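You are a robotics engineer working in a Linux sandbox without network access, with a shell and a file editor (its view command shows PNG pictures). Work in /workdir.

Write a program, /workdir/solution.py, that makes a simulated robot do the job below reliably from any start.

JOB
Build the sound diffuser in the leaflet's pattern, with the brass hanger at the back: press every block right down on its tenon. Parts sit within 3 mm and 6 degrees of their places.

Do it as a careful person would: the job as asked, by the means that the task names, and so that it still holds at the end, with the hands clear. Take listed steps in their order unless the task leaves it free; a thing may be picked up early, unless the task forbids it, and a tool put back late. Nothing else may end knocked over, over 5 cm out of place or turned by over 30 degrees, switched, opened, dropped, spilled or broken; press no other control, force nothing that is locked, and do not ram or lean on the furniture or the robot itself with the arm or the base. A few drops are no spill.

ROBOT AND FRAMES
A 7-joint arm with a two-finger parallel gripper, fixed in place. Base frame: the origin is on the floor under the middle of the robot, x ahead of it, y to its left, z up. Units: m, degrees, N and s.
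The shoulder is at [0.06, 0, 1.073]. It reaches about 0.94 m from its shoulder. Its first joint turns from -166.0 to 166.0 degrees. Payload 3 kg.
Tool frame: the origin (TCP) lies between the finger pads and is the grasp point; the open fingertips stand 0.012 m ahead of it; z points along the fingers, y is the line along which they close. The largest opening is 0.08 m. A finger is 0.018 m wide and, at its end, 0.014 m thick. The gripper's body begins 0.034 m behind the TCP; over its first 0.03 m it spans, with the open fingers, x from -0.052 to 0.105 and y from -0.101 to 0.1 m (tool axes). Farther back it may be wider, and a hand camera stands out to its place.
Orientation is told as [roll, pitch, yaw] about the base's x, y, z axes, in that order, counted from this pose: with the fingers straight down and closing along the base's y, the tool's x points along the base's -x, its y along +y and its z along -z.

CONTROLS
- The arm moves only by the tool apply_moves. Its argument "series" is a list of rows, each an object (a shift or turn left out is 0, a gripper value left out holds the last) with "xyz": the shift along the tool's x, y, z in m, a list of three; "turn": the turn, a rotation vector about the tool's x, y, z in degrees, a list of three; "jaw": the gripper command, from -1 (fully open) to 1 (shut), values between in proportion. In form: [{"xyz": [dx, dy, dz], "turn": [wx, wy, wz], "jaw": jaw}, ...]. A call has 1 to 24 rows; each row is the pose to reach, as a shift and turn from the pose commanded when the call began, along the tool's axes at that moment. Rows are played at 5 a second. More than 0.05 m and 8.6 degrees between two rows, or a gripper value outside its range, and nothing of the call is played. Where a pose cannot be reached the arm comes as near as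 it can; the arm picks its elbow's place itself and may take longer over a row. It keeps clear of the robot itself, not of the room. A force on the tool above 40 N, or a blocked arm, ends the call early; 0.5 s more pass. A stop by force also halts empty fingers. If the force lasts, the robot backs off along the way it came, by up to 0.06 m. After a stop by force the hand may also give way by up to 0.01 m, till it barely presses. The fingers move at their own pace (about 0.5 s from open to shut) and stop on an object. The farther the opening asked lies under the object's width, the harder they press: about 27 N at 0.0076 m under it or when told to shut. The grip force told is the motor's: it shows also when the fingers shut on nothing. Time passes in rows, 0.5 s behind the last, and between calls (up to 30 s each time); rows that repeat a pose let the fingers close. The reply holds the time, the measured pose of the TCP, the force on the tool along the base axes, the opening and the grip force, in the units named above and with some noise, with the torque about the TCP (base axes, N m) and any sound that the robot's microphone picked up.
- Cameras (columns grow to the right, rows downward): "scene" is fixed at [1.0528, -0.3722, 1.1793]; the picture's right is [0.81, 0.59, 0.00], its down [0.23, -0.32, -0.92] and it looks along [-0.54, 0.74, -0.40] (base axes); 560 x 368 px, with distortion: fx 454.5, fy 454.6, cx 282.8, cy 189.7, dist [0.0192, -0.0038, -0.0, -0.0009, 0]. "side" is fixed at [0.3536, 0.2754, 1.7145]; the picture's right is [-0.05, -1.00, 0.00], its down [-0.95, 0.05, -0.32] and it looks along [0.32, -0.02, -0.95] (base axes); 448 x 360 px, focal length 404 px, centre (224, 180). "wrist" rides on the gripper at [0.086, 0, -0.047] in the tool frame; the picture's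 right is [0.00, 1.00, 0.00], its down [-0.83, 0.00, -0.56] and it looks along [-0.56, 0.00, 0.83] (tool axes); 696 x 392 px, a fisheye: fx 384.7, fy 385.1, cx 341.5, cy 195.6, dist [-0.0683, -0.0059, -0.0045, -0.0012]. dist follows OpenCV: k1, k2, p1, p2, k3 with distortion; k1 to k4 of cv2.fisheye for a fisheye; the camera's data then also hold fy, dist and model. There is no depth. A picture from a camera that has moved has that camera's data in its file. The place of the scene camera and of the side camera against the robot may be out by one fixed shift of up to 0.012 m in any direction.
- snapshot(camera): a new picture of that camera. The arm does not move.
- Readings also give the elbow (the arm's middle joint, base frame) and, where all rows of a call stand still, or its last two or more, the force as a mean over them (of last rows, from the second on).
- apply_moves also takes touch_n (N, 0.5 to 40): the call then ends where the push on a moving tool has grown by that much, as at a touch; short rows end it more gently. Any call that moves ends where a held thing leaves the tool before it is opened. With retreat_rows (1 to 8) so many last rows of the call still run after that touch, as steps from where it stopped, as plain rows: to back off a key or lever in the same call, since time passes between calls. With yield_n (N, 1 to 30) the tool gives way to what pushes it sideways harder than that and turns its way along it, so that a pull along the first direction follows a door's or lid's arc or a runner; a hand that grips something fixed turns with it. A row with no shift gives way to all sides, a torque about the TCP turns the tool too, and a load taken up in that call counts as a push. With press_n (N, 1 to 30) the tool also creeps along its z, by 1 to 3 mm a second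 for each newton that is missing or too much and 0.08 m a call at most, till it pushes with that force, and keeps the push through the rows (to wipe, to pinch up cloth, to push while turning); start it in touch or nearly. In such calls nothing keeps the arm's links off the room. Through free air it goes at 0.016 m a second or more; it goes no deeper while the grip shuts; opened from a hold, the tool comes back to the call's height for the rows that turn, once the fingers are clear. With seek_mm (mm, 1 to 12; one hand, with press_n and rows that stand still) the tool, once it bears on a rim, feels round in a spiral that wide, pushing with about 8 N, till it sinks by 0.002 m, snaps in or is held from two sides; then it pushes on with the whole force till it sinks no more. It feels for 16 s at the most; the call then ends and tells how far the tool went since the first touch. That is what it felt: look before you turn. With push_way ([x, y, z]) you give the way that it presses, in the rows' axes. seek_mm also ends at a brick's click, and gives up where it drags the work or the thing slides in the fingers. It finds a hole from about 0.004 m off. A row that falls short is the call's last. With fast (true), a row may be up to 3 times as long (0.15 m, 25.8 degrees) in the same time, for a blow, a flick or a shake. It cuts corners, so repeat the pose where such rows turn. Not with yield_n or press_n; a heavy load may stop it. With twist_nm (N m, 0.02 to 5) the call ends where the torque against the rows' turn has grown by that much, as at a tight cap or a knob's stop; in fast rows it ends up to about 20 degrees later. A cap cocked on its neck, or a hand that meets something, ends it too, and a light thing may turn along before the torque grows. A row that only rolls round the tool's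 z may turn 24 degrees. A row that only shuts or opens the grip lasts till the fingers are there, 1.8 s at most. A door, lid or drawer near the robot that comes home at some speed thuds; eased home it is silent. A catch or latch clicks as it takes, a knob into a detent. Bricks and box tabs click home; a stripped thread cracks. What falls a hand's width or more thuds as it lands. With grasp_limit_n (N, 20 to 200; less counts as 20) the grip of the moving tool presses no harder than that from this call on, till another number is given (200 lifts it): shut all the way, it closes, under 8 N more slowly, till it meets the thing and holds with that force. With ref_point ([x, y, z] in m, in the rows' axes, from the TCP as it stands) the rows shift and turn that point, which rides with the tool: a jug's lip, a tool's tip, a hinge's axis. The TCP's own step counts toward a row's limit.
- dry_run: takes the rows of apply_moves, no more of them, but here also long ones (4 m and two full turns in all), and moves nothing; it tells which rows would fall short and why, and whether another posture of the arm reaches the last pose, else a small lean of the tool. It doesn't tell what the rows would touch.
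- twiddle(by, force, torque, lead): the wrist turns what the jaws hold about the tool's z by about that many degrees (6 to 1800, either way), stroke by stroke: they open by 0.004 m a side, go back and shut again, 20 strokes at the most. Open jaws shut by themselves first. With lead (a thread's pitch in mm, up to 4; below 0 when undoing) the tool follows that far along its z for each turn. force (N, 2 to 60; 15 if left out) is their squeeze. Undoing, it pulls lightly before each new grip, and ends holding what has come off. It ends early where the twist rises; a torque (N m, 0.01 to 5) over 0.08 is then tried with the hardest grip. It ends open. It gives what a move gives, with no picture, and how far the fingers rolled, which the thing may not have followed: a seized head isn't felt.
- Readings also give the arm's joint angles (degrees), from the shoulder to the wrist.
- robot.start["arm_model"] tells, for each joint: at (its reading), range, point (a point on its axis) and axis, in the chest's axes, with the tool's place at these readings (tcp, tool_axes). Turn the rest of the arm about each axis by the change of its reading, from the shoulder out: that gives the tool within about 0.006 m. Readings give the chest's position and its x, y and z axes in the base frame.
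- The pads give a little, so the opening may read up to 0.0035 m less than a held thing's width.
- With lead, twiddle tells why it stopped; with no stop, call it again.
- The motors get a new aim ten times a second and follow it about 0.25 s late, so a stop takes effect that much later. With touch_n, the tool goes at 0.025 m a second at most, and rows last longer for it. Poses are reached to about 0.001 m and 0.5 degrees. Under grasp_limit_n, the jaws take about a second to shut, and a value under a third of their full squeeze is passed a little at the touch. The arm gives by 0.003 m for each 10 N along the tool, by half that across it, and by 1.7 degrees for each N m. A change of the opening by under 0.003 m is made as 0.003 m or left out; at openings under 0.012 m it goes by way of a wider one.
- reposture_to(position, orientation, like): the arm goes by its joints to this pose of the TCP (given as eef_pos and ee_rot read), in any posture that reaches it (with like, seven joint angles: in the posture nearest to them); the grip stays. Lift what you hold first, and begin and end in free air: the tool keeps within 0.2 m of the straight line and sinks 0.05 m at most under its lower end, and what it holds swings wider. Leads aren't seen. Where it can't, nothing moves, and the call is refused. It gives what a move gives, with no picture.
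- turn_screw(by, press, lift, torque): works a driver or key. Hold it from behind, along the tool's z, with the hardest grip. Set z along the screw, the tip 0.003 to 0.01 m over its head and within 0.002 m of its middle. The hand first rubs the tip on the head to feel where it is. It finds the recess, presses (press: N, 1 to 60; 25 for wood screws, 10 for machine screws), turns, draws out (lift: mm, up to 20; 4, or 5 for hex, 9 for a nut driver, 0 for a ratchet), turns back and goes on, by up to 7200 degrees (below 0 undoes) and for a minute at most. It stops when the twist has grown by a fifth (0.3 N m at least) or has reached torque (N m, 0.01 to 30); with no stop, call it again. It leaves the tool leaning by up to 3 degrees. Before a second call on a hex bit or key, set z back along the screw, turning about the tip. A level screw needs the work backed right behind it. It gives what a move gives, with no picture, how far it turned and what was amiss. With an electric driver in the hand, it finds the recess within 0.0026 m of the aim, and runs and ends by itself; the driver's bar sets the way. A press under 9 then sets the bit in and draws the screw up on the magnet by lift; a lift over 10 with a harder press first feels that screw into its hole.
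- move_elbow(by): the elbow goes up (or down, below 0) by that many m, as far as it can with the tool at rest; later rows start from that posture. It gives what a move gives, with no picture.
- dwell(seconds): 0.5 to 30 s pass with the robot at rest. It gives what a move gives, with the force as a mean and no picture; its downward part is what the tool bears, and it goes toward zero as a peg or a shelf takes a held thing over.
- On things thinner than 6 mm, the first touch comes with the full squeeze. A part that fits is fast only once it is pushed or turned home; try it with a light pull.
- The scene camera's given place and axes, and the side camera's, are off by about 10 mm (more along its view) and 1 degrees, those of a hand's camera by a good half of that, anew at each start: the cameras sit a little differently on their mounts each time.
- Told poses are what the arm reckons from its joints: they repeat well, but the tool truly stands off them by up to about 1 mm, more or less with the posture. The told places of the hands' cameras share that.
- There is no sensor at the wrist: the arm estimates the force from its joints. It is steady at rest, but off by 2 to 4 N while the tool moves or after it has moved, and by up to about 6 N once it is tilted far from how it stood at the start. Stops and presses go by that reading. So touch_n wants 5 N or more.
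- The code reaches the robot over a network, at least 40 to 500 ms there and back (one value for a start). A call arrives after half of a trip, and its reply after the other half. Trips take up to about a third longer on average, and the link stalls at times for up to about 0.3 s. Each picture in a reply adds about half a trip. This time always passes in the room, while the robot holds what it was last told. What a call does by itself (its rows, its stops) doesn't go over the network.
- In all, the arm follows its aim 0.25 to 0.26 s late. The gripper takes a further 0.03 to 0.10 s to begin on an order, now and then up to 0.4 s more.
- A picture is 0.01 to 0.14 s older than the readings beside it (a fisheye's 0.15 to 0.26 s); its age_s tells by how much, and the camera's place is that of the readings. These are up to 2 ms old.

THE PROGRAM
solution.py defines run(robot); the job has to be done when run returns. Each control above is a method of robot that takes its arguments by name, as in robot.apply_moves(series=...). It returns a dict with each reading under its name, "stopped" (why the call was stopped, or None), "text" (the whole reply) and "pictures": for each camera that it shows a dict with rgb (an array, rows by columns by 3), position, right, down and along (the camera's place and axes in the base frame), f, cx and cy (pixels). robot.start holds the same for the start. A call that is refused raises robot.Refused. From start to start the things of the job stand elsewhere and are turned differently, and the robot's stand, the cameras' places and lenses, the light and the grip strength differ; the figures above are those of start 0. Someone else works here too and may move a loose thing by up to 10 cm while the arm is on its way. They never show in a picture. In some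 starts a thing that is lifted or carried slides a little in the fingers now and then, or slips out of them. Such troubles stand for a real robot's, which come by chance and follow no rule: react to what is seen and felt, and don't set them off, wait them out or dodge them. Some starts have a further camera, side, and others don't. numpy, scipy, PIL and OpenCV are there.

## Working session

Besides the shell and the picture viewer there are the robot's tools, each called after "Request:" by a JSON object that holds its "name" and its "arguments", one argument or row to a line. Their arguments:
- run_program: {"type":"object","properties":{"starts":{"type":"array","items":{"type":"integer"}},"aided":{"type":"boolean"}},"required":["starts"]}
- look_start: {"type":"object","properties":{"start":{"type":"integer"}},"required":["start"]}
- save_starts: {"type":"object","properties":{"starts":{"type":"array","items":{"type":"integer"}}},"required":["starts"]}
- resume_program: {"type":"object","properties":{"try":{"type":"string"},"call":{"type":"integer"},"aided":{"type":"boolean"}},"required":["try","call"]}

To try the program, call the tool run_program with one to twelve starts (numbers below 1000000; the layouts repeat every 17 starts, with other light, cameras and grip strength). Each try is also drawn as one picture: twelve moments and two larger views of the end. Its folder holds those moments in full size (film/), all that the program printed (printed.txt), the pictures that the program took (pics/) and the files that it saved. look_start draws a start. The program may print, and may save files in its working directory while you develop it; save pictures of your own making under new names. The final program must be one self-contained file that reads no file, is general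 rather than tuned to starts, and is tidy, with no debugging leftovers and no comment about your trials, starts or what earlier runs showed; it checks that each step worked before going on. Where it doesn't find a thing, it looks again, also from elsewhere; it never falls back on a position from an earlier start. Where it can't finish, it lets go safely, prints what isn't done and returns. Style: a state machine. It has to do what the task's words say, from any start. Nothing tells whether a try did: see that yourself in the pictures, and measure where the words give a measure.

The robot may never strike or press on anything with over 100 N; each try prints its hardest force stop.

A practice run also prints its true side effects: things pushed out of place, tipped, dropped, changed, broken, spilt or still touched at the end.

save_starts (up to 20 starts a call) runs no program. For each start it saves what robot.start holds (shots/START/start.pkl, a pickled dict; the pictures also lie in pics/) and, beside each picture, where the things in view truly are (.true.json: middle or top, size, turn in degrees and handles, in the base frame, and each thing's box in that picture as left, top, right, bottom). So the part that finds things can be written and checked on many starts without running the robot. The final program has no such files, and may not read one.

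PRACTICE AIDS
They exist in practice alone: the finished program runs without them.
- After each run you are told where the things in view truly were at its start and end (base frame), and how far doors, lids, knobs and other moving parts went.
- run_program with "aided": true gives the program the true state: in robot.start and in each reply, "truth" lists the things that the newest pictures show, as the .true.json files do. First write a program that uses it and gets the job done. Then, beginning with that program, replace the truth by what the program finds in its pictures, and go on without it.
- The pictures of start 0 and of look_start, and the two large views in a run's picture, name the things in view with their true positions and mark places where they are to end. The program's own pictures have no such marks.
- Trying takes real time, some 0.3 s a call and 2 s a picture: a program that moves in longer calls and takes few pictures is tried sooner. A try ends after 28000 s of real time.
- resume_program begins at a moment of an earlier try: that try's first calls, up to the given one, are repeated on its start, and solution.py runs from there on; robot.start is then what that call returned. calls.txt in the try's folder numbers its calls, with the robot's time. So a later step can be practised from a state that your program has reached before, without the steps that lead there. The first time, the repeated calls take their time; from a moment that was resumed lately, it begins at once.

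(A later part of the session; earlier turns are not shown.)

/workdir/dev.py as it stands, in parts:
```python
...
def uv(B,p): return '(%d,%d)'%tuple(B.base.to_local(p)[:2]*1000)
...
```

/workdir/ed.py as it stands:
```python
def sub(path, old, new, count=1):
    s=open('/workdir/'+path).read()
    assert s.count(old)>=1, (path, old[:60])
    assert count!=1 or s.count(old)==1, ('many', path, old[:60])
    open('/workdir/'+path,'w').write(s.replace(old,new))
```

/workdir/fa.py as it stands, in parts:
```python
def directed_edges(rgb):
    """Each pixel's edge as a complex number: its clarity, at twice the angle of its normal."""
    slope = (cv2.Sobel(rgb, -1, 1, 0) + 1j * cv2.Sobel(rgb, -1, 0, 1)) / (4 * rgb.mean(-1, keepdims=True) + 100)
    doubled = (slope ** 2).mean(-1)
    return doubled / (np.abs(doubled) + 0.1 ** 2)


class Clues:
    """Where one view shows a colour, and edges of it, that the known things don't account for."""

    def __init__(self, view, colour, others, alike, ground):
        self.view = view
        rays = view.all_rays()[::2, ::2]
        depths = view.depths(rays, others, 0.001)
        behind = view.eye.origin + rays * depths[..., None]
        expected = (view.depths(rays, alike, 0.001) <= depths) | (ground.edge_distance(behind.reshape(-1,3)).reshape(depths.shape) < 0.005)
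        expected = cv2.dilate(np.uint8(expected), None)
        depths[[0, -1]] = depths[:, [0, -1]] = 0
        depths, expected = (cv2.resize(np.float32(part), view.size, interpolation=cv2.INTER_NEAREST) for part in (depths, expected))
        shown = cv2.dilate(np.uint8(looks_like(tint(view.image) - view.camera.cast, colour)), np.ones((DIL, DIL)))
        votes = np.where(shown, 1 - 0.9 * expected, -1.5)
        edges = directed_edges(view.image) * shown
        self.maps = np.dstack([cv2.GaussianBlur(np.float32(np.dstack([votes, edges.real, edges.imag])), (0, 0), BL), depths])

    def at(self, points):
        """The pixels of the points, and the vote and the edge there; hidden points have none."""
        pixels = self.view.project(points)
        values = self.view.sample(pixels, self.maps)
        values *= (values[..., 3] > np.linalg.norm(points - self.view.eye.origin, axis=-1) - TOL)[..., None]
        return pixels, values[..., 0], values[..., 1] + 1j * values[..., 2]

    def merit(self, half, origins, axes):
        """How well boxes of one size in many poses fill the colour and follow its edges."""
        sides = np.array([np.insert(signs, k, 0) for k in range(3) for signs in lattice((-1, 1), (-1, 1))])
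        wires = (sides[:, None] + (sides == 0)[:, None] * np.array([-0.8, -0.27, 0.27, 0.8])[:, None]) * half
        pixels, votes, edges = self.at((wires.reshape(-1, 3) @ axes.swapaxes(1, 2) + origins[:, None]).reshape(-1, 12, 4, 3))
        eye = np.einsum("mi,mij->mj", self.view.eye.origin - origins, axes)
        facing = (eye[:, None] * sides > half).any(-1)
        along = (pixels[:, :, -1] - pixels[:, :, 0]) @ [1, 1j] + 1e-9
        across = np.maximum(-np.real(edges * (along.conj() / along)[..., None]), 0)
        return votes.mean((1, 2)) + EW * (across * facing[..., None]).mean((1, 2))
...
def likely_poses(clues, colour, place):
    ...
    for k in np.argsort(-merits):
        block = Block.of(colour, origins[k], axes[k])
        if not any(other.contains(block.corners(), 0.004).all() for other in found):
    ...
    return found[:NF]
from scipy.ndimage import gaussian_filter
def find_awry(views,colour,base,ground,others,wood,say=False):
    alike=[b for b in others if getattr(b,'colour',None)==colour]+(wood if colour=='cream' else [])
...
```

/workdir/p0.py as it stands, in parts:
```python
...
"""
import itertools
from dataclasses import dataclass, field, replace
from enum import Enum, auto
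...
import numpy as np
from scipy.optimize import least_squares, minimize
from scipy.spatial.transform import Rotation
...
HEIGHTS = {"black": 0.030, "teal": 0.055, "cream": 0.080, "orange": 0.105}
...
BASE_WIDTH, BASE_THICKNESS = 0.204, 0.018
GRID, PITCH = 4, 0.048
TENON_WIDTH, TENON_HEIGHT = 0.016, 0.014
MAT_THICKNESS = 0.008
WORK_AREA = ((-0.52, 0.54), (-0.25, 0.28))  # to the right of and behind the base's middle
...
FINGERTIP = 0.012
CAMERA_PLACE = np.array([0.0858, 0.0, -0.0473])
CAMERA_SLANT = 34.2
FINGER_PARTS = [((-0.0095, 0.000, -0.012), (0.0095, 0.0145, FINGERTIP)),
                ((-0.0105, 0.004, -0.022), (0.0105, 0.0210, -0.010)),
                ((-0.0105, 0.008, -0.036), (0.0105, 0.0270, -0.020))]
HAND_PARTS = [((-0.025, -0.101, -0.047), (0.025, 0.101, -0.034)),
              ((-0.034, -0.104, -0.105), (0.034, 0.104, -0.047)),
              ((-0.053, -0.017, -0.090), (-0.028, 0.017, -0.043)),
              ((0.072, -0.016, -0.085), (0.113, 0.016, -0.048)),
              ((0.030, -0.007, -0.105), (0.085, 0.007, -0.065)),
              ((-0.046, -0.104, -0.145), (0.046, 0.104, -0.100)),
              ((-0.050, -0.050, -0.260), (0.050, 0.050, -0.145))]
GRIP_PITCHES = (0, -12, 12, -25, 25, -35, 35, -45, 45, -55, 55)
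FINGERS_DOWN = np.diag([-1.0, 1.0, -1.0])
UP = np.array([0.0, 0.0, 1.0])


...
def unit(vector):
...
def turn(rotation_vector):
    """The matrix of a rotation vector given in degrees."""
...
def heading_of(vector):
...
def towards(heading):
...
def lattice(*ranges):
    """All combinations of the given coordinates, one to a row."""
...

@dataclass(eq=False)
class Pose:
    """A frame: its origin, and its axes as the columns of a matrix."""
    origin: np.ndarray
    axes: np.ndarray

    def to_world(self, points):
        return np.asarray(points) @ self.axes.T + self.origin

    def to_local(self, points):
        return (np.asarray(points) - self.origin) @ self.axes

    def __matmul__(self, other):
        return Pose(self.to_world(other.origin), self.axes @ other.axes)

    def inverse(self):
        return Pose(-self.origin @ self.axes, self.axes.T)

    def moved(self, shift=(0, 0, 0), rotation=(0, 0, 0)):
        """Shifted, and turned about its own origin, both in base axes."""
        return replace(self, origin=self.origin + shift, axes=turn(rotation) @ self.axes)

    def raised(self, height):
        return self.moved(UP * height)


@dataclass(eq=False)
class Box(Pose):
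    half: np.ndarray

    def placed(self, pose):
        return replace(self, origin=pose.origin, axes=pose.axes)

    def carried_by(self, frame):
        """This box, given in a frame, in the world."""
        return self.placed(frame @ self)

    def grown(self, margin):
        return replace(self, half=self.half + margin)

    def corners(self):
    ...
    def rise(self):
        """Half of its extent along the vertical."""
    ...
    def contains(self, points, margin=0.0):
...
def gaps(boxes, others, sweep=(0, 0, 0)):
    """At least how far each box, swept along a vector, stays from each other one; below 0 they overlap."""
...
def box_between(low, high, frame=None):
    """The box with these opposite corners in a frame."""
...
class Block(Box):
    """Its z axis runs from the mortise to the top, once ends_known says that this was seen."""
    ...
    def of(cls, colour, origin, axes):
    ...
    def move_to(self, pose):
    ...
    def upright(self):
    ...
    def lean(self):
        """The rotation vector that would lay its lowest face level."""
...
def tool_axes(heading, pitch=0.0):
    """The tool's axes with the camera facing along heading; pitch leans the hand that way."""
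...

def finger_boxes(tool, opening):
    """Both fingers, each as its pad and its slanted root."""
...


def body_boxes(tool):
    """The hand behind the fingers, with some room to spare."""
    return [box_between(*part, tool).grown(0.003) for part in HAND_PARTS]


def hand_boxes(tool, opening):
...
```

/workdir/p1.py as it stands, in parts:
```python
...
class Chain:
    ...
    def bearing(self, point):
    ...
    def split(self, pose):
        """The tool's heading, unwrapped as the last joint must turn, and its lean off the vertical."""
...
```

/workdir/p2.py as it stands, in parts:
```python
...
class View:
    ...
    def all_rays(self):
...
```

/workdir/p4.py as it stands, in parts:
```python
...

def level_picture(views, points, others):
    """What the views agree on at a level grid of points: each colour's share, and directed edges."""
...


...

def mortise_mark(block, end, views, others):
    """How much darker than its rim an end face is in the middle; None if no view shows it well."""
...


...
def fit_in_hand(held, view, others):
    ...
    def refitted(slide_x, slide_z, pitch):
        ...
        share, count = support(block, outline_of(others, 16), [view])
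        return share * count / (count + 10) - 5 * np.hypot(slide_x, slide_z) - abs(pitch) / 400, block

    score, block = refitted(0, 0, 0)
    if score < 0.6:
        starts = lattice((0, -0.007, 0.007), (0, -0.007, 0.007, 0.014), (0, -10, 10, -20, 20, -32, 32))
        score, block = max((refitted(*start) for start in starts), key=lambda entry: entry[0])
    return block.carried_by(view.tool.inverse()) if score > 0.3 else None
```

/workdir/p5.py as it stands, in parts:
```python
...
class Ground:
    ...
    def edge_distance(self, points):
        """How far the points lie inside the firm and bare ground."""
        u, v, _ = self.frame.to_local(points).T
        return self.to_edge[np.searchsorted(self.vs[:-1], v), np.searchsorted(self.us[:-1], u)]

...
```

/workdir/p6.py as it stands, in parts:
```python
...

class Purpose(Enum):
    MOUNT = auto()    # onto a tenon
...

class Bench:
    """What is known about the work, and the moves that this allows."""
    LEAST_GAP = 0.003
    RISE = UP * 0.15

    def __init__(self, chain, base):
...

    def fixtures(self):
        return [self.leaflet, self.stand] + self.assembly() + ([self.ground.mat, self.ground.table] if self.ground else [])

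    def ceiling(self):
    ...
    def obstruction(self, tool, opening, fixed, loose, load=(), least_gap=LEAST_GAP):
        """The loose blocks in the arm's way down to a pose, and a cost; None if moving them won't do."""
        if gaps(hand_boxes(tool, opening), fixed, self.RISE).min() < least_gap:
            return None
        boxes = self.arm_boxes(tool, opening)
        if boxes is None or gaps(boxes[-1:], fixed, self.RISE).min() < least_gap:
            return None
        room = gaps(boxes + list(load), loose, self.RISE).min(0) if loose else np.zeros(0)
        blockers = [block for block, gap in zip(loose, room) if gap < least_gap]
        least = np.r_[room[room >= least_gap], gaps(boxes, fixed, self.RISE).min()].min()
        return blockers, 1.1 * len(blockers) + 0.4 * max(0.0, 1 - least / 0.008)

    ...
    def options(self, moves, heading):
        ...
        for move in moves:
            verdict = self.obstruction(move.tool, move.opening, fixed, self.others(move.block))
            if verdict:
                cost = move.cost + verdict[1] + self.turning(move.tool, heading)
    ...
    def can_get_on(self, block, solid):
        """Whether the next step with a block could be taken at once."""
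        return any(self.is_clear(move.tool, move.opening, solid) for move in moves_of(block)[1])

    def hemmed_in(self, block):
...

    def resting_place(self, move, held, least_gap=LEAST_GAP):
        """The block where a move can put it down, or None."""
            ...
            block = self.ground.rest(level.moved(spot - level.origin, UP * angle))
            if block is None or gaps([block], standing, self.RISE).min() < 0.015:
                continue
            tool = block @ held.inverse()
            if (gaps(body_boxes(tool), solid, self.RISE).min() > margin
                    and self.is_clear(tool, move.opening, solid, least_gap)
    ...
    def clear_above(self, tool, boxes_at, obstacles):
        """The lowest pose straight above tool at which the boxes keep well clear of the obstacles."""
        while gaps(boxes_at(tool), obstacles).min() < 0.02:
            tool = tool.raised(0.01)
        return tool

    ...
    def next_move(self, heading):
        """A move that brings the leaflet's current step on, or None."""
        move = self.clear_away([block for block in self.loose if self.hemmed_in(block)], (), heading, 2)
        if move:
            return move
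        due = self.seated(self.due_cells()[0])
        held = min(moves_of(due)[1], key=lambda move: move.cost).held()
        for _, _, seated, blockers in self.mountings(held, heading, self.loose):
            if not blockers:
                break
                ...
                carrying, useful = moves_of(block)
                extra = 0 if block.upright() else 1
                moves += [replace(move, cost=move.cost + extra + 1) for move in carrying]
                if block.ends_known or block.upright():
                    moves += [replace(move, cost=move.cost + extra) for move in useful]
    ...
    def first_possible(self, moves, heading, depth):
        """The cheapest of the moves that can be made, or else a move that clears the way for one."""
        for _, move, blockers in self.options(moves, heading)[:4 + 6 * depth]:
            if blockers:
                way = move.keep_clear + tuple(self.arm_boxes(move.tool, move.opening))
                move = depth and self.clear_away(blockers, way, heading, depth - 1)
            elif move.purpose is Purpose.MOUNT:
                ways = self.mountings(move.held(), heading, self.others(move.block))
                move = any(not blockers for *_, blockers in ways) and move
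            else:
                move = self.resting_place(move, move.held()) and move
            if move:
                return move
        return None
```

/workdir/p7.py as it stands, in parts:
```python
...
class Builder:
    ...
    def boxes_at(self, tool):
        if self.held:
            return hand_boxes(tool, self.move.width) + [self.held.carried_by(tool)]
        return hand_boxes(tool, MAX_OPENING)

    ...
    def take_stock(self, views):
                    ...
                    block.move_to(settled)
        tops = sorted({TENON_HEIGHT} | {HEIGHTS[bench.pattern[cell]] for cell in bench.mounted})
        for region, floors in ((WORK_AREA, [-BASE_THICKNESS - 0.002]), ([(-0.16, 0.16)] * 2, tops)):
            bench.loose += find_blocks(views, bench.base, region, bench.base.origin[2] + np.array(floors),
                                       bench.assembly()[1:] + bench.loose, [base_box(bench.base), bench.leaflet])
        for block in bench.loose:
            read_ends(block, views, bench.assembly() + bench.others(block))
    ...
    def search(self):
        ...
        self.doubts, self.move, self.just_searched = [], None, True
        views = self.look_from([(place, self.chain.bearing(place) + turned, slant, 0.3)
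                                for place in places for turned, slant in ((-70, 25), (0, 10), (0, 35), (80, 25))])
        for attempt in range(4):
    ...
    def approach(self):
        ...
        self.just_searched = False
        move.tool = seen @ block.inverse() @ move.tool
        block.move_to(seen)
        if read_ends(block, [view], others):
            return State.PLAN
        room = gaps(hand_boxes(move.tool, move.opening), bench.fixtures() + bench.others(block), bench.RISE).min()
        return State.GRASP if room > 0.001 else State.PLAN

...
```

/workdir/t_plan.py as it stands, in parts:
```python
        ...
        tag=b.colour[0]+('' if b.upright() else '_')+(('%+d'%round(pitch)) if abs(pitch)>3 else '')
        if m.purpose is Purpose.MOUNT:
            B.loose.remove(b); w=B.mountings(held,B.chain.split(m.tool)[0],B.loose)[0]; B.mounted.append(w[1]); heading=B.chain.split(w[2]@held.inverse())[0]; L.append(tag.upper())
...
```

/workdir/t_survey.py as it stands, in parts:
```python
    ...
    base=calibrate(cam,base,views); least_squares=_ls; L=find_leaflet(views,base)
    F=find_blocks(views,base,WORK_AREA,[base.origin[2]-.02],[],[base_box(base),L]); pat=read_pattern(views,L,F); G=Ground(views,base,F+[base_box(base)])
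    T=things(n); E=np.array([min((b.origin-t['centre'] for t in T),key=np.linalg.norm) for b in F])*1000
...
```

```bash
cd /workdir && export OMP_NUM_THREADS=1 && mkdir -p bak1 && cp p?.py dbg.py bak1/ && cat > /tmp/e.py <<'E'
from ed import sub
# ---- p0
sub('p0.py','import itertools\n','import functools\nimport itertools\n')
sub('p0.py','from scipy.optimize','from scipy.ndimage import gaussian_filter\nfrom scipy.optimize')
sub('p0.py','''              ((0.072, -0.016, -0.085), (0.113, 0.016, -0.048)),
''','')
sub('p0.py','''CAMERA_SLANT = 34.2
''','''CAMERA_SLANT = 34.2
CAMERA_HOUSING = np.array([(0.093, 0.0, -0.0675), (0.0135, 0.015, 0.0125)])  # its middle and half sizes
''')
sub('p0.py','''GRIP_PITCHES = (0, -12, 12, -25, 25, -35, 35, -45, 45, -55, 55)
''','')
sub('p0.py','''    return [box_between(*part, tool).grown(0.003) for part in HAND_PARTS]
''','''    housing = Box(CAMERA_HOUSING[0], turn([0, -CAMERA_SLANT, 0]), CAMERA_HOUSING[1])
    return [box.carried_by(tool).grown(0.003) for box in [housing] + [box_between(*part) for part in HAND_PARTS]]
''')
sub('p0.py','''def finger_boxes(tool, opening):''','''def way_up(tool):
    """The direction nearest to straight up in which the fingers slide off a block."""
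    return unit(UP - tool.axes[2, 1] * tool.axes[:, 1])


def finger_boxes(tool, opening):''')
# ---- p4
s=open('p4.py').read()
a=s.index('def level_picture'); b=s.index('def mortise_mark')
new='''def directed_edges(rgb):
    """Each pixel's edge as a complex number: its clarity, at twice the angle of its normal."""
    slope = (cv2.Sobel(rgb, -1, 1, 0) + 1j * cv2.Sobel(rgb, -1, 0, 1)) / (4 * rgb.mean(-1, keepdims=True) + 100)
    doubled = (slope ** 2).mean(-1)
    return doubled / (np.abs(doubled) + 0.1 ** 2)


def level_picture(views, points, others):
    """What the views agree on at a level grid of points: each colour's share, and directed edges."""
    count = np.full(points.shape[:2], 0.7, np.float32)
    shares = {colour: np.zeros_like(count) for colour in HEIGHTS}
    edges = np.zeros(count.shape, np.complex64)
    for view in views:
        seen = cv2.erode(np.uint8(view.sees(points, others, 0.001)), None) > 0
        rgb = view.sample(view.project(points))
        tints = tint(rgb[seen]) - view.camera.cast
        for colour, share in shares.items():
            share[seen] += looks_like(tints, colour)
        edges += seen * directed_edges(rgb)
        count += seen
    return {colour: share / count for colour, share in shares.items()}, edges / count


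def propose_level(views, base, colours, others):
    """Rough poses, the likeliest first, of blocks that stand or lie on the mat or the table."""
    cell = 0.003
    us, vs = (np.arange(low, high, cell) for low, high in WORK_AREA)
    offsets = np.arange(-21, 22) * cell
    lying = turn([0, 90, 0])
    pictures, found = {}, []
    for colour, rest in itertools.product(colours, (np.eye(3), lying)):
        half = np.abs(rest @ Block.of(colour, np.zeros(3), rest).half)
        level = round(2 * half[2] - BASE_THICKNESS - MAT_THICKNESS / 4, 3)
        points = plan_points(base, us, vs, level)
        if level not in pictures:
            pictures[level] = level_picture(views, points, others)
        shares, edges = pictures[level]
        headings = np.arange(0, 180 if rest is lying else 90, 7.5)
        scores = []
        for heading in headings:
            c, s = towards(heading)[:2]
            out = np.abs([c * offsets + s * offsets[:, None], c * offsets[:, None] - s * offsets]) - half[:2, None, None]
            sides = np.float32(np.exp(-(out / cell) ** 2) * (out[::-1] < -cell))
            inside = np.float32(out.max(0) < -cell)
            across = np.real(edges * np.exp(-2j * np.radians(heading))).astype(np.float32)
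            first, second = (cv2.filter2D(np.maximum(sign * across, 0), -1, side / side.sum())
                             for sign, side in zip((1, -1), sides))
            scores.append(np.sqrt(np.abs(first * second)) * cv2.filter2D(shares[colour], -1, inside / inside.sum()))
        best, choice = np.max(scores, 0), np.argmax(scores, 0)
        for index in zip(*np.nonzero((best == cv2.dilate(best, np.ones((9, 9)))) & (best > 0.08))):
            axes = base.axes @ turn(UP * headings[choice[index]]) @ rest
            found.append((best[index], Block.of(colour, points[index] - UP * half[2], axes)))
    return [block for _, block in sorted(found, key=lambda entry: -entry[0])]


class Clues:
    """Where one view shows a colour, and edges of it, that the known things don't account for."""
    SIDES = np.array([np.insert(signs, k, 0) for k in range(3) for signs in lattice((-1, 1), (-1, 1))])
    WIRES = SIDES[:, None] + (SIDES == 0)[:, None] * np.array([[-0.8], [-0.27], [0.27], [0.8]])

    def __init__(self, view, colour, ground, others):
        self.view = view
        alike = [box for box in others if getattr(box, "colour", None) == colour] + [ground.table] * (colour == "cream")
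        rays = view.all_rays()[::2, ::2]
        depths = view.depths(rays, others, 0.001)
        beyond = ground.edge_distance(view.eye.origin + rays * depths[..., None]) < 0.005
        expected = cv2.dilate(np.uint8(beyond | (view.depths(rays, alike, 0.001) <= depths)), None)
        depths[[0, -1]] = depths[:, [0, -1]] = 0
        depths, expected = (cv2.resize(np.float32(part), view.size, interpolation=cv2.INTER_NEAREST)
                            for part in (depths, expected))
        shown = cv2.dilate(np.uint8(looks_like(tint(view.image) - view.camera.cast, colour)), np.ones((5, 5)))
        edges = directed_edges(view.image) * shown
        maps = np.float32(np.dstack([np.where(shown, 1 - 0.9 * expected, -1.5), edges.real, edges.imag]))
        self.maps = np.dstack([cv2.GaussianBlur(maps, (0, 0), 1.6), depths])

    def at(self, points):
        """The points' pixels, and the vote for the colour and the edge at each. Hidden points have neither."""
        pixels = self.view.project(points)
        values = self.view.sample(pixels, self.maps)
        values *= (values[..., 3] > np.linalg.norm(points - self.view.eye.origin, axis=-1) - 0.006)[..., None]
        return pixels, values[..., 0], values[..., 1] + 1j * values[..., 2]

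    def merit(self, half, origins, axes):
        """How well a box, in each of many poses, keeps within the colour and follows its edges."""
        points = (self.WIRES * half).reshape(-1, 3) @ axes.swapaxes(1, 2) + origins[:, None]
        pixels, votes, edges = self.at(points.reshape((-1,) + self.WIRES.shape))
        eye = np.einsum("mi,mij->mj", self.view.eye.origin - origins, axes)
        facing = (eye[:, None] * self.SIDES > half).any(-1)
        along = (pixels[:, :, -1] - pixels[:, :, 0]) @ [1, 1j] + 1e-9
        followed = np.maximum(-np.real(edges * (along.conj() / along)[..., None]), 0) * facing[..., None]
        return (votes + 10 * followed).mean((1, 2))


def poses_near(place, colour, clues):
    """A few different poses near a place in which a block would fit the clues best."""
    generator = np.random.default_rng(len(clues))
    half = Block.of(colour, place, np.eye(3)).half
    clues = sorted(clues, key=lambda clue: -abs(clue.at(place[None])[1][0]))[:7]
    origins = place + generator.normal(0, 0.012, (4000, 3))
    axes = Rotation.from_quat(generator.normal(size=(4000, 4))).as_matrix()
    merits = sum(clue.merit(half, origins, axes) for clue in clues)
    for keep, tries, shift in ((300, 12, 0.007), (200, 16, 0.005), (120, 24, 0.003), (60, 40, 0.0015)):
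        best = np.repeat(np.argsort(-merits)[:keep], tries)
        noise = generator.normal(0, shift, (2, len(best), 3))
        noise[:, ::tries] = 0
        origins, axes = origins[best] + noise[0], Rotation.from_rotvec(noise[1] / 0.04).as_matrix() @ axes[best]
        merits = sum(clue.merit(half, origins, axes) for clue in clues)
        best = np.arange(keep) * tries + merits.reshape(keep, tries).argmax(1)
        origins, axes, merits = origins[best], axes[best], merits[best]
    found = []
    for k in np.argsort(-merits):
        block = Block.of(colour, origins[k], axes[k] @ turn([180 * (axes[k, 2, 2] < 0), 0, 0]))
        if not any(other.contains(block.corners(), 0.004).all() for other in found):
            found.append(block)
    return found[:6]


def propose_awry(views, colour, ground, others):
    """Rough poses of blocks that may rest anyhow, at the places where the most views show the colour."""
    clues = [Clues(view, colour, ground, others) for view in views]
    ranges = [np.arange(low, high, 0.009) for low, high in WORK_AREA + ((-BASE_THICKNESS, 0.13),)]
    points = ground.frame.to_world(lattice(*ranges))
    votes = np.maximum(sum(clue.at(points)[1] for clue in clues), 0) * np.where(ground.edge_distance(points), 1, 0.5)
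    votes = gaussian_filter(votes.reshape([len(part) for part in ranges]), 1.5, mode="constant").ravel()
    found = []
    for _ in range(3):
        place = points[votes.argmax()]
        votes[np.linalg.norm(points - place, axis=1) < 0.05] = 0
        found += poses_near(place, colour, clues)
    return found


def settle(block, views, others, shift=0.004, angle=5.0):
    """Fits a block to the views in all six ways."""
    return fit(block, outline_of(others), views, freedom_of(shift, shift, shift, angle, angle, angle))


def find_blocks(views, base, ground, known, fixtures):
    """The blocks that the views show besides the known ones, up to the kit's number of each colour.

    Those that don't rest level are found only once the ground is known.
    """
    found = []

    def lacking(colour):
        return sum(block.colour == colour for block in known + found) < GRID

    def is_new(block):
        return lacking(block.colour) and gaps([block], known + found + fixtures).min() > -0.006

    for needed in (0.55, 0.45, 0.35):
        colours = list(filter(lacking, HEIGHTS))
        others = known + found + fixtures
        level = propose_level(views, base, colours, others)
        candidates = []
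        for colour in colours:
            proposals = [block for block in level if block.colour == colour and is_new(block)][:8]
            for block in proposals + (propose_awry(views, colour, ground, others) if ground else []):
                block = settle(block, views, others)
                candidates.append((evidence(block, views, others), block))
        for score, block in sorted(candidates, key=lambda entry: -entry[0]):
            if score > needed and is_new(block):
                found.append(block)
    for block in found:
        others = [other for other in known + found + fixtures if other is not block]
        rivals = [block.axes] + [np.roll(block.axes, k, 1) for k in (1, 2) if block.colour == "teal"]
        rivals = [settle(replace(block, axes=axes), views, others, 0.005, 3.0) for axes in rivals]
        block.move_to(max(rivals, key=lambda rival: evidence(rival, views, others)))
        block.axes = block.axes @ turn([180 * (block.axes[2, 2] < 0), 0, 0])
    return found


'''.replace("axes[k] @ turn([180 * (axes[k, 2, 2] < 0), 0, 0]))","axes[k])")
open('p4.py','w').write(s[:a]+new+s[b:])
sub('p4.py','''    score, block = refitted(0, 0, 0)
    if score < 0.6:
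        starts = lattice((0, -0.007, 0.007), (0, -0.007, 0.007, 0.014), (0, -10, 10, -20, 20, -32, 32))
        score, block = max((refitted(*start) for start in starts), key=lambda entry: entry[0])
''','''    slides = np.arange(0, 0.036, 0.007)
    for starts in (np.outer(-slides, view.tool.axes[2, [0, 2]].tolist() + [0]),
                   lattice(slides[:5] - 0.014, slides - 0.007, (0, -10, 10, -20, 20, -32, 32))):
        score, block = max((refitted(*start) for start in starts), key=lambda entry: entry[0])
        if score > 0.55:
            break
''')
sub('p4.py','- 5 * np.hypot(slide_x, slide_z)','- 3 * np.hypot(slide_x, slide_z)')
sub('p5.py','''        u, v, _ = self.frame.to_local(points).T
''','''        u, v, _ = np.moveaxis(self.frame.to_local(points), -1, 0)
''')
# ---- p6
s=open('p6.py').read()
a=s.index('@dataclass(eq=False)\nclass Move'); b=s.index('class Bench')
new='''@dataclass(eq=False)
class Move:
    """One trip of a block in the hand."""
    block: Block
    grip: Pose              # the tool in the block's frame
    width: float            # between the pads
    up: np.ndarray          # the direction in the tool frame that is to point up at the end
    purpose: Purpose
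    cost: float
    keep_clear: tuple = ()  # boxes that the block must not be put into
    setbacks: int = 0

    @property
    def tool(self):
        return self.block @ self.grip

    @property
    def opening(self):
        return self.width + 0.012

    def held(self):
        return self.block.placed(self.grip.inverse())


@functools.lru_cache(None)
def level_moves(colour, vertical, flipped):
    """The moves of a block that rests with one of its axes vertical. Deep grips cost less, as they hold better."""
    block = Block.of(colour, np.zeros(3), turn([180 * flipped, 0, 0]) @ np.roll(np.eye(3), 2 - vertical, 0))
    top = block.half[vertical]
    carrying, useful = [], []
    for along, side, pitch in itertools.product({0, 1, 2} - {vertical}, (-1, 1), GRIP_PITCHES):
        across = 3 - along - vertical
        forward, reach, width = block.axes[:, along] * side, block.half[along], 2 * block.half[across]
        axes, leaning = tool_axes(heading_of(forward), pitch), np.sign(pitch) * forward

        def add(moves, offset, depth, up, purpose, cost):
            tool = Pose(UP * (top - min(depth, 2 * top - FINGERTIP - 0.005)) + forward * offset, axes)
            floor = Box(-up * (0.5 + np.abs(up @ block.axes) @ block.half), block.axes, np.full(3, 0.5))
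            if width < 0.06 and gaps(body_boxes(tool), [block, floor.grown(0.004)]).min() > 0:
                moves.append(Move(block, block.inverse() @ tool, width, up @ axes, purpose, cost + 0.5 * (across == 2)))

        for depth, cost in ((0.025, 0.0), (0.009, 0.5)):
            for offset in (0, reach - 0.02, 0.02 - reach) if reach > 0.025 else (0,):
                add(carrying, offset, depth, UP, Purpose.PREPARE, cost + abs(pitch) / 100 + 8 * abs(offset))
            if block.upright() and abs(pitch) < 15:
                add(useful, 0, depth, UP, Purpose.MOUNT, cost + abs(pitch) / 40)
        if abs(pitch) > 20 and leaning @ block.axes[:, 2] > block.axes[2, 2] + 0.5:
            for depth, cost in ((0.017, 0.0), (0.011, 0.3), (0.005, 0.9)):
                add(useful, np.sign(pitch) * (reach - depth), depth, leaning, Purpose.PREPARE, cost + abs(abs(pitch) - 45) / 60)
    return carrying, useful


def moves_of(block):
    """All ways to take up a block, as moves that only carry it, and as those that get it on."""
    vertical = np.argmax(np.abs(block.axes[2]))
    return [[replace(move, block=block) for move in moves]
            for moves in level_moves(block.colour, vertical, block.axes[2, vertical] < 0)]


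'''
open('p6.py','w').write(s[:a]+new+s[b:])
sub('p6.py','class Purpose(Enum):','GRIP_PITCHES = (0, -12, 12, -25, 25, -35, 35, -45, 45, -55, 55)\n\n\nclass Purpose(Enum):')
sub('p6.py','''        if gaps(hand_boxes(tool, opening), fixed, self.RISE).min() < least_gap:
            return None
        boxes = self.arm_boxes(tool, opening)
        if boxes is None or gaps(boxes[-1:], fixed, self.RISE).min() < least_gap:
            return None
        room = gaps(boxes + list(load), loose, self.RISE).min(0) if loose else np.zeros(0)
        blockers = [block for block, gap in zip(loose, room) if gap < least_gap]
        least = np.r_[room[room >= least_gap], gaps(boxes, fixed, self.RISE).min()].min()
''','''        rise = self.RISE * way_up(tool)
        if gaps(hand_boxes(tool, opening), fixed, rise).min() < least_gap:
            return None
        boxes = self.arm_boxes(tool, opening)
        if boxes is None or gaps(boxes[-1:], fixed, rise).min() < least_gap:
            return None
        room = gaps(boxes + list(load), loose, rise).min(0) if loose else np.zeros(0)
        blockers = [block for block, gap in zip(loose, room) if gap < least_gap]
        least = np.r_[room[room >= least_gap], gaps(boxes, fixed, rise).min()].min()
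''')
sub('p6.py','    RISE = UP * 0.15\n','    RISE = 0.15\n')
sub('p6.py','''            verdict = self.obstruction(move.tool, move.opening, fixed, self.others(move.block))
''','''            core = move.block.grown(-0.008)  # whatever is over it rests on the block
            verdict = self.obstruction(move.tool, move.opening, fixed, self.others(move.block), [core])
''')
sub('p6.py','gaps([block], standing, self.RISE)','gaps([block], standing, self.RISE * UP)')
sub('p6.py','gaps(body_boxes(tool), solid, self.RISE)','gaps(body_boxes(tool), solid, self.RISE * UP)')
sub('p6.py','''        """The lowest pose straight above tool at which the boxes keep well clear of the obstacles."""
        while gaps(boxes_at(tool), obstacles).min() < 0.02:
            tool = tool.raised(0.01)
''','''        """The lowest pose above tool at which the boxes keep well clear of the obstacles."""
        while gaps(boxes_at(tool), obstacles).min() < 0.02:
            tool = tool.moved(0.01 * way_up(tool))
''')
sub('p6.py','''    def resting_place(self''','''    def is_awry(self, block):
        """Whether a block leans or rests on something else than the ground."""
        return np.linalg.norm(block.lean()) > 12 or block.origin[2] - block.rise() > self.ground.mat_top + 0.006

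    def resting_place(self''')
sub('p6.py','''        move = self.clear_away([block for block in self.loose if self.hemmed_in(block)], (), heading, 2)
        if move:
            return move
        due = self.seated(self.due_cells()[0])
        held = min(moves_of(due)[1], key=lambda move: move.cost).held()
        for _, _, seated, blockers in self.mountings(held, heading, self.loose):
''','''        misplaced = [block for block in self.loose if self.is_awry(block) or self.hemmed_in(block)]
        move = self.clear_away(misplaced, (), heading, 2)
        if move:
            return move
        due = self.seated(self.due_cells()[0])
        straight = [move.held() for move in moves_of(due)[1][:2]]
        ways = [(cost, held, seated, blockers) for held in straight
                for cost, _, seated, blockers in self.mountings(held, heading, self.loose)]
        for _, held, seated, blockers in sorted(ways, key=lambda way: way[0]):
''')
sub('p6.py','''        for _, move, blockers in self.options(moves, heading)[:4 + 6 * depth]:
            if blockers:
                way = move.keep_clear + tuple(self.arm_boxes(move.tool, move.opening))
                move = depth and self.clear_away(blockers, way, heading, depth - 1)
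            elif move.purpose is Purpose.MOUNT:
                ways = self.mountings(move.held(), heading, self.others(move.block))
                move = any(not blockers for *_, blockers in ways) and move
            else:
                move = self.resting_place(move, move.held()) and move
            if move:
                return move
        return None''','''        def mountable(move):
            return any(not blockers for *_, blockers in self.mountings(move.held(), heading, self.others(move.block)))

        options = ((move, blockers) for _, move, blockers in self.options(moves, heading)
                   if move.purpose is not Purpose.MOUNT or mountable(move))
        for move, blockers in itertools.islice(options, 6 + 7 * depth):
            if blockers:
                way = move.keep_clear + tuple(self.arm_boxes(move.tool, move.opening))
                move = depth and self.clear_away(blockers, way, heading, depth - 1)
            elif move.purpose is not Purpose.MOUNT:
                move = self.resting_place(move, move.held()) and move
            if move:
                return move
        return None''')
# ---- p7
sub('p7.py','''        if self.held:
            return hand_boxes(tool, self.move.width) + [self.held.carried_by(tool)]
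''','''        """The hand, and what it holds with room for that to slide down."""
        if self.held:
            return hand_boxes(tool, self.move.width) + [self.held.carried_by(tool).raised(slide) for slide in (0, -0.015)]
''')
sub('p7.py','''        tops = sorted({TENON_HEIGHT} | {HEIGHTS[bench.pattern[cell]] for cell in bench.mounted})
        for region, floors in ((WORK_AREA, [-BASE_THICKNESS - 0.002]), ([(-0.16, 0.16)] * 2, tops)):
            bench.loose += find_blocks(views, bench.base, region, bench.base.origin[2] + np.array(floors),
                                       bench.assembly()[1:] + bench.loose, [base_box(bench.base), bench.leaflet])
''','''        bench.loose += find_blocks(views, bench.base, bench.ground, bench.assembly()[1:] + bench.loose, bench.furniture())
''')
sub('p6.py','''    def fixtures(self):
        return [self.leaflet, self.stand] + self.assembly() + ([self.ground.mat, self.ground.table] if self.ground else [])
''','''    def furniture(self):
        ground = [self.ground.mat, self.ground.table] if self.ground else []
        return [self.leaflet, self.stand, base_box(self.base)] + ground

    def fixtures(self):
        return self.furniture() + [self.seated(cell) for cell in self.mounted]
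''')
sub('p7.py','''        move.tool = seen @ block.inverse() @ move.tool
''','')
sub('p7.py','''bench.fixtures() + bench.others(block), bench.RISE).min()''','''bench.fixtures() + bench.others(block),
                    bench.RISE * way_up(move.tool)).min()''')
sub('p7.py','''        views = self.look_from([(place, self.chain.bearing(place) + turned, slant, 0.3)
''','''        views = self.look_from([(place, self.chain.bearing(place) + turned + 15 * (self.setbacks % 3 - 1), slant, 0.3)
''')
sub('t_survey.py',"find_blocks(views,base,WORK_AREA,[base.origin[2]-.02],[],","find_blocks(views,base,None,[],")
sub('t_plan.py',"        if m.purpose is Purpose.MOUNT:","        tag+='' if m.grip.to_local(np.zeros(3)) is None or (b.origin[2]+b.rise()-m.tool.origin[2])>.012 else \"'\"\n        if m.purpose is Purpose.MOUNT:")
E
python3 /tmp/e.py && (python3 t_plan.py 0 1 2 3 4 > /tmp/o1 2>&1 & python3 t_plan.py 5 6 7 8 > /tmp/o2 2>&1; wait); cat /tmp/o1 /tmp/o2 | sed 's/([-0-9,]*)//g'
```

```text
0 24 21s worst 2s pa:o> B pa:o> pa:t-12> B pa:t> pr:b-25'> B pr:b-25'> B T T pa:o> T-12 pa:o> T' C' C C C O O O O'
1 28 21s worst 1s B-12 pa:t> pa:o> B pa:t+12'> B-12 pa:o> B-11 T T pa:c'> T pa:c'> pr:t_>_ pr:t_+45'> T' C C C pr:c_>_ pr:c_+35> C O O O pr:o_>_ pr:o_+25> O'
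2 28 18s worst 1s B-12 pa:t> B pa:o> B pa:t+12'> B T T pr:t_-25'> T pr:t_+12'>_ pr:t_-25> T' C' C C pr:c_>_ pr:c_+35> C O O pr:o_>_ pr:o_+35> O pr:o_>_ pr:o_+25> O'
3 26 18s worst 1s pa:o> B pa:o> pa:t> B pa:t> pr:b+25'> B pr:b-25'> B T T pa:o> T-12 pr:t_+12'>_ pr:t_-25> T' C' C C' C O O O pr:o_+45> O'
4 25 14s worst 1s B B-12 pa:t> B pa:o> B-12 T T+12' pa:o> pr:t_+54> T pa:c'> pr:t_+25'>_ pr:t_-25'> T' C C' C+12 pa:o> pr:c_+45> C O O O-12 O'
5 19 18s worst 2s B-12 pa:o> B pa:o> B-12' pa:t_>_ B+12 pa:c'> T-12 pr:t_>_ pr:t_+45'> T pr:t_-25'>_ pr:t_-35> T pa:o> pr:t_'>_ pr:t_>_ pr:t_>_
6 22 15s worst 1s B B B-12 pa:o> B T+12' pa:o> T+12 pa:o> T' pr:t_>_ pr:t_-25> T' C C C pr:c_+35> C O O O O'
7 21 14s worst 1s B B B-12 pa:o> B T+12 T+12' pa:o> T-12 pr:t_-6>_ pr:t_+45'> T' C' C C C O O O pr:o_+35> O'
8 24 15s worst 1s B B-12 pa:t> B pa:o> B T T+12' pa:o> pr:t_+55> T pr:t_+12>_ pr:t_-35> T' C' C' C+12 pr:c+25'> C O O O pr:o_+45> O'
```

```bash
cd /workdir && export OMP_NUM_THREADS=1 && cat > /tmp/e.py <<'E'
from ed import sub
sub('p6.py','''        straight = [move.held() for move in moves_of(due)[1][:2]]
        ways = [(cost, held, seated, blockers) for held in straight
                for cost, _, seated, blockers in self.mountings(held, heading, self.loose)]
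        for _, held, seated, blockers in sorted(ways, key=lambda way: way[0]):
''','''        held = due.placed(Pose(UP * (due.half[2] - GRIP_DEPTHS[-1]), FINGERS_DOWN).inverse())
        for _, _, seated, blockers in self.mountings(held, heading, self.loose):
''')
sub('p6.py','GRIP_PITCHES = (','GRIP_DEPTHS = (0.025, 0.018, 0.009)  # of the TCP under the block\'s top\nGRIP_PITCHES = (')
sub('p6.py','''        for depth, cost in ((0.025, 0.0), (0.009, 0.5)):
''','''        for depth in {min(depth, deepest) for depth in GRIP_DEPTHS}:
            cost = 30 * (deepest - depth)
''')
sub('p6.py','''    top = block.half[vertical]
''','''    top = block.half[vertical]
    deepest = min(GRIP_DEPTHS[0], 2 * top - FINGERTIP - 0.005)
''')
sub('p6.py','min(depth, 2 * top - FINGERTIP - 0.005)) + forward','min(depth, deepest)) + forward')
sub('p6.py','''        """Whether the next step with a block could be taken at once."""
        return any(self.is_clear(move.tool, move.opening, solid) for move in moves_of(block)[1])
''','''        """Whether the next step with a block could be taken at once, with a good grip."""
        useful = moves_of(block)[1]
        least = min(move.cost for move in useful)
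        return any(self.is_clear(move.tool, move.opening, solid) for move in useful if move.cost < least + 0.6)
''')
sub('p6.py','''                extra = 0 if block.upright() else 1
                moves += [replace(move, cost=move.cost + extra + 1) for move in carrying]
''','''                extra, least = 0 if block.upright() else 1, min(move.cost for move in useful)
                moves += [replace(move, cost=move.cost + extra + least + 1.2) for move in carrying]
''')
sub('t_plan.py',"""        tag+='' if m.grip.to_local(np.zeros(3)) is None or (b.origin[2]+b.rise()-m.tool.origin[2])>.012 else "'"\n""","""        d=b.origin[2]+b.rise()-m.tool.origin[2]; tag+='' if d>.02 else "'" if d>.012 else '"'\n""")
E
python3 /tmp/e.py && (python3 t_plan.py 0 1 2 3 4 1f 2f > /tmp/o1 2>&1 & python3 t_plan.py 5 6 7 8 4f 5f 8f > /tmp/o2 2>&1; wait); cat /tmp/o1 /tmp/o2 | sed 's/([-0-9,]*)//g'
cat > /tmp/a.py <<'E'
exec(open('/workdir/dev.py').read())
for c in HEIGHTS:
    for v,f in ((2,0),(2,1),(0,0)):
        ca,us=level_moves(c,v,f); print(c,v,f,len(ca),len(us),sorted({(round(m.cost,2),round(np.degrees(np.arctan2(m.up[0],-m.up[2])))) for m in us})[:9])
E
python3 /tmp/a.py | sed 's/np.float64//g'
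```

```text
0 24 27s worst 2s pa:o> B' pa:o> pa:t-12> B" pa:t> pr:b-25"> B" pr:b-25"> B" T T pa:o> T" pa:o> T" C" C C C O O O O"
1 28 28s worst 2s B-12' pa:t> pa:o> B" pa:t+12"> B-12" pa:o> B-11" T T pa:c'> T pa:c'> pr:t_>_ pr:t_+45"> T" C C C pr:c_>_ pr:c_+35'> C O O O pr:o_>_ pr:o_+25'> O"
2 28 24s worst 2s B-12" pa:t> B" pa:o> B" pa:t+25'> B" T T pr:t_-25"> T pr:t_+12'>_ pr:t_-25'> T" C' C C pr:c_>_ pr:c_+35'> C O O pr:o_>_ pr:o_+35'> O pr:o_>_ pr:o_+25'> O"
3 26 25s worst 2s pa:o> B" pa:o> pa:t> B" pr:b-25"> B" pa:t> pr:b-25"> B" T T pa:o> T" pr:t_+12'>_ pr:t_-25'> T" C" C C' C O O O pr:o_+45'> O"
4 25 21s worst 2s B" B-12" pa:t> B" pa:o> B-12" T T+12" pa:o> pr:t_+54> T pa:c'> pr:t_+25'>_ pr:t_-35'> T" C C' C+12 pa:o> pr:c_+45'> C O O O-12 O"
1f 28 28s worst 2s B-12' pa:t> pa:o> B" pa:t+12"> B-12" pa:o> B-11" T T pa:c'> T pa:c'> pr:t_>_ pr:t_+45"> T" C C C pr:c_>_ pr:c_+45'> C O O O pr:o_>_ pr:o_+25'> O"
2f 28 23s worst 2s B-12" pa:t> B" pa:o> B" pa:t+25'> B" T T pr:t_+12">_ pr:t_-35'> T pr:t_+12'>_ pr:t_-35'> T" C' C C pr:c_>_ pr:c_+35'> C O O pr:o_+45'> O pr:o_>_ pr:o_+25'> O"
5 19 23s worst 2s B-12" pa:o> B" pa:o> B-12" pa:t_>_ B+12" pa:c"> T-12 pr:t_>_ pr:t_+45"> T pr:t_-25">_ pr:t_-35'> T pa:o> pr:t_">_ pr:t_>_ pr:t_>_
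6 22 20s worst 2s B" B' B-12" pa:o> B" T+12" pa:o> T+12 pa:o> T" pr:t_>_ pr:t_-25'> T" C C C pr:c_+35'> C O O O O"
7 21 19s worst 2s B" B' B-12" pa:o> B" T+12 T+12" pa:o> T-12 pr:t_-6>_ pr:t_+45"> T" C" C C C O O O pr:o_+35'> O"
8 24 22s worst 2s B" B-12" pa:t> B" pa:o> B" T T+12" pa:o> pr:t_+55'> T pr:t_+12>_ pr:t_-35'> T" C" C' C+12 pr:c+35'> C O O O pr:o_+45'> O"
4f 24 19s worst 2s B" B-12" pa:t> B" pa:o> B-12" T T+12" pr:t_+27>_ pr:t_+45"> T pa:c'> pr:t_+25'>_ pr:t_-35'> T" C C' C+12 pr:c_+35'> C O O O-12 O"
5f 18 20s worst 2s B-12" pa:o> B" pa:o> B-12" pa:t_>_ B+12" pa:c"> T-12 pr:t_-25'> T pr:t_-25">_ pr:t_-25'> T pa:o> pr:t_">_ pr:t_>_ pr:t_>_
8f 23 20s worst 2s B" B-12" pa:t> B" pa:o> B" T T+12" pr:t_+55'> T pr:t_">_ pr:t_-25'> T" C" C" C+12 pr:c+35'> C O O O pr:o_+45'> O"
black 2 0 56 24 [((0.0), 0), ((0.12), 0), ((0.3), -12), ((0.3), 12), ((0.42), -12), ((0.42), 12)]
black 2 1 56 52 [(0.0, 45), (0.17, -35), (0.17, 35), (0.17, 55), (0.3, 45), (0.47, -35), (0.47, 35), (0.47, 55), (0.9, 45)]
black 0 0 92 6 [(0.17, 35), (0.3, 45), (0.47, 35), (0.9, 45), (1.07, -35), (1.07, 35)]
teal 2 0 88 36 [(0.0, 0), (0.21, 0), (0.3, -12), (0.3, 12), (0.48, 0), (0.51, -12), (0.51, 12), (0.78, -12), (0.78, 12)]
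teal 2 1 88 52 [(0.0, 45), (0.17, -35), (0.17, 35), (0.17, 55), (0.3, 45), (0.47, -35), (0.47, 35), (0.47, 55), (0.9, 45)]
teal 0 0 144 17 [(0.0, 45), (0.17, -35), (0.17, 35), (0.17, 55), (0.3, -45), (0.3, 45), (0.33, 65), (0.47, -35), (0.47, 35)]
cream 2 0 100 36 [(0.0, 0), (0.21, 0), (0.3, -12), (0.3, 12), (0.48, 0), (0.51, -12), (0.51, 12), (0.78, -12), (0.78, 12)]
cream 2 1 100 52 [(0.0, 45), (0.17, -35), (0.17, 35), (0.17, 55), (0.3, 45), (0.47, -35), (0.47, 35), (0.47, 55), (0.9, 45)]
cream 0 0 84 21 [(0.0, -45), (0.0, 45), (0.17, -55), (0.17, -35), (0.17, 35), (0.17, 55), (0.3, -45), (0.3, 45), (0.33, 65)]
orange 2 0 100 36 [(0.0, 0), (0.21, 0), (0.3, -12), (0.3, 12), (0.48, 0), (0.51, -12), (0.51, 12), (0.78, -12), (0.78, 12)]
orange 2 1 100 52 [(0.0, 45), (0.17, -35), (0.17, 35), (0.17, 55), (0.3, 45), (0.47, -35), (0.47, 35), (0.47, 55), (0.9, 45)]
orange 0 0 84 24 [(0.0, -45), (0.0, 45), (0.17, -55), (0.17, -35), (0.17, 35), (0.17, 55), (0.3, -45), (0.3, 45), (0.33, -65)]
```

```bash
cd /workdir && export OMP_NUM_THREADS=1 && cat > /tmp/e.py <<'E'
from ed import sub
sub('p6.py','cost = 30 * (deepest - depth)','cost = 0.5 * (deepest - depth) / (deepest - GRIP_DEPTHS[-1])')
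E
python3 /tmp/e.py; cat t_plan.py > /tmp/a.py; cat >> /tmp/a.py <<'E'
t=[b for b in B.loose if b.colour=='teal'][0]
for c,m,bl in B.options(moves_of(t)[1],heading)[:14]:
    print('%.2f %.2f'%(c,m.cost),B.chain.split(m.tool),len(bl),B.resting_place(m,m.held()) is not None)
print([(b.colour,uv(B,b.origin)) for b in B.loose]); print([uv(B,s) for s in itertools.islice(B.spots(t,B.others(t)),60)])
E
python3 /tmp/a.py 5
```

```text
5 19 22s worst 2s B-12' pa:o(166,-79)>(-449,-169) B' pa:o(244,-79)>(310,-169) B-12" pa:t_(229,-1)>_(-459,-29) B+12' pa:c"(-244,-80)>(220,-39) T-12 pr:t_(-459,-29)>_(-299,-169) pr:t_+45"(-299,-169)>(-329,-169) T pr:t_-25"(153,134)>_(130,-169) pr:t_-35'(130,-169)>(-299,-169) T pa:o(-244,79)>(-299,-169) pr:t_"(-156,105)>_(-459,-29) pr:t_(-459,-29)>_(-459,-29) pr:t_(-459,-29)>_(-459,-29)
0.41 0.33 (np.float64(224.96554729528546), array([  0., -25.,   0.])) 0 False
[('orange', '(-449,-169)'), ('cream', '(-166,-80)'), ('cream', '(-166,0)'), ('orange', '(310,-169)'), ('cream', '(220,-39)'), ('orange', '(-299,-169)'), ('cream', '(-244,0)'), ('teal', '(-459,-29)'), ('orange', '(-322,0)')]
['(-459,-29)', '(-439,-49)', '(-419,-69)', '(-459,30)', '(-449,-79)', '(190,-169)', '(-399,-89)', '(-99,-169)', '(-59,-169)', '(-329,-89)', '(-29,-169)', '(-249,-89)', '(-279,-79)', '(10,-169)', '(-199,-169)', '(50,-169)', '(-159,-169)', '(-129,-169)', '(80,-169)', '(130,-169)', '(-429,-99)', '(160,-169)', '(-309,-69)', '(-299,-99)', '(-379,-169)', '(-399,-119)', '(220,-169)', '(-229,-69)', '(150,-99)', '(-209,90)', '(-229,-169)', '(-259,-59)', '(-239,90)', '(-169,90)', '(-279,90)', '(150,-69)', '(330,-59)', '(150,-29)', '(-309,90)', '(-189,70)', '(-149,70)', '(290,-89)', '(-259,70)', '(150,0)', '(-219,60)', '(180,-99)', '(-289,60)', '(260,-99)', '(-329,70)', '(320,-89)',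 '(210,-99)', '(160,30)', '(330,-29)', '(180,60)', '(300,-59)', '(250,-169)', '(400,-89)', '(300,-29)', '(150,60)', '(200,40)']
```

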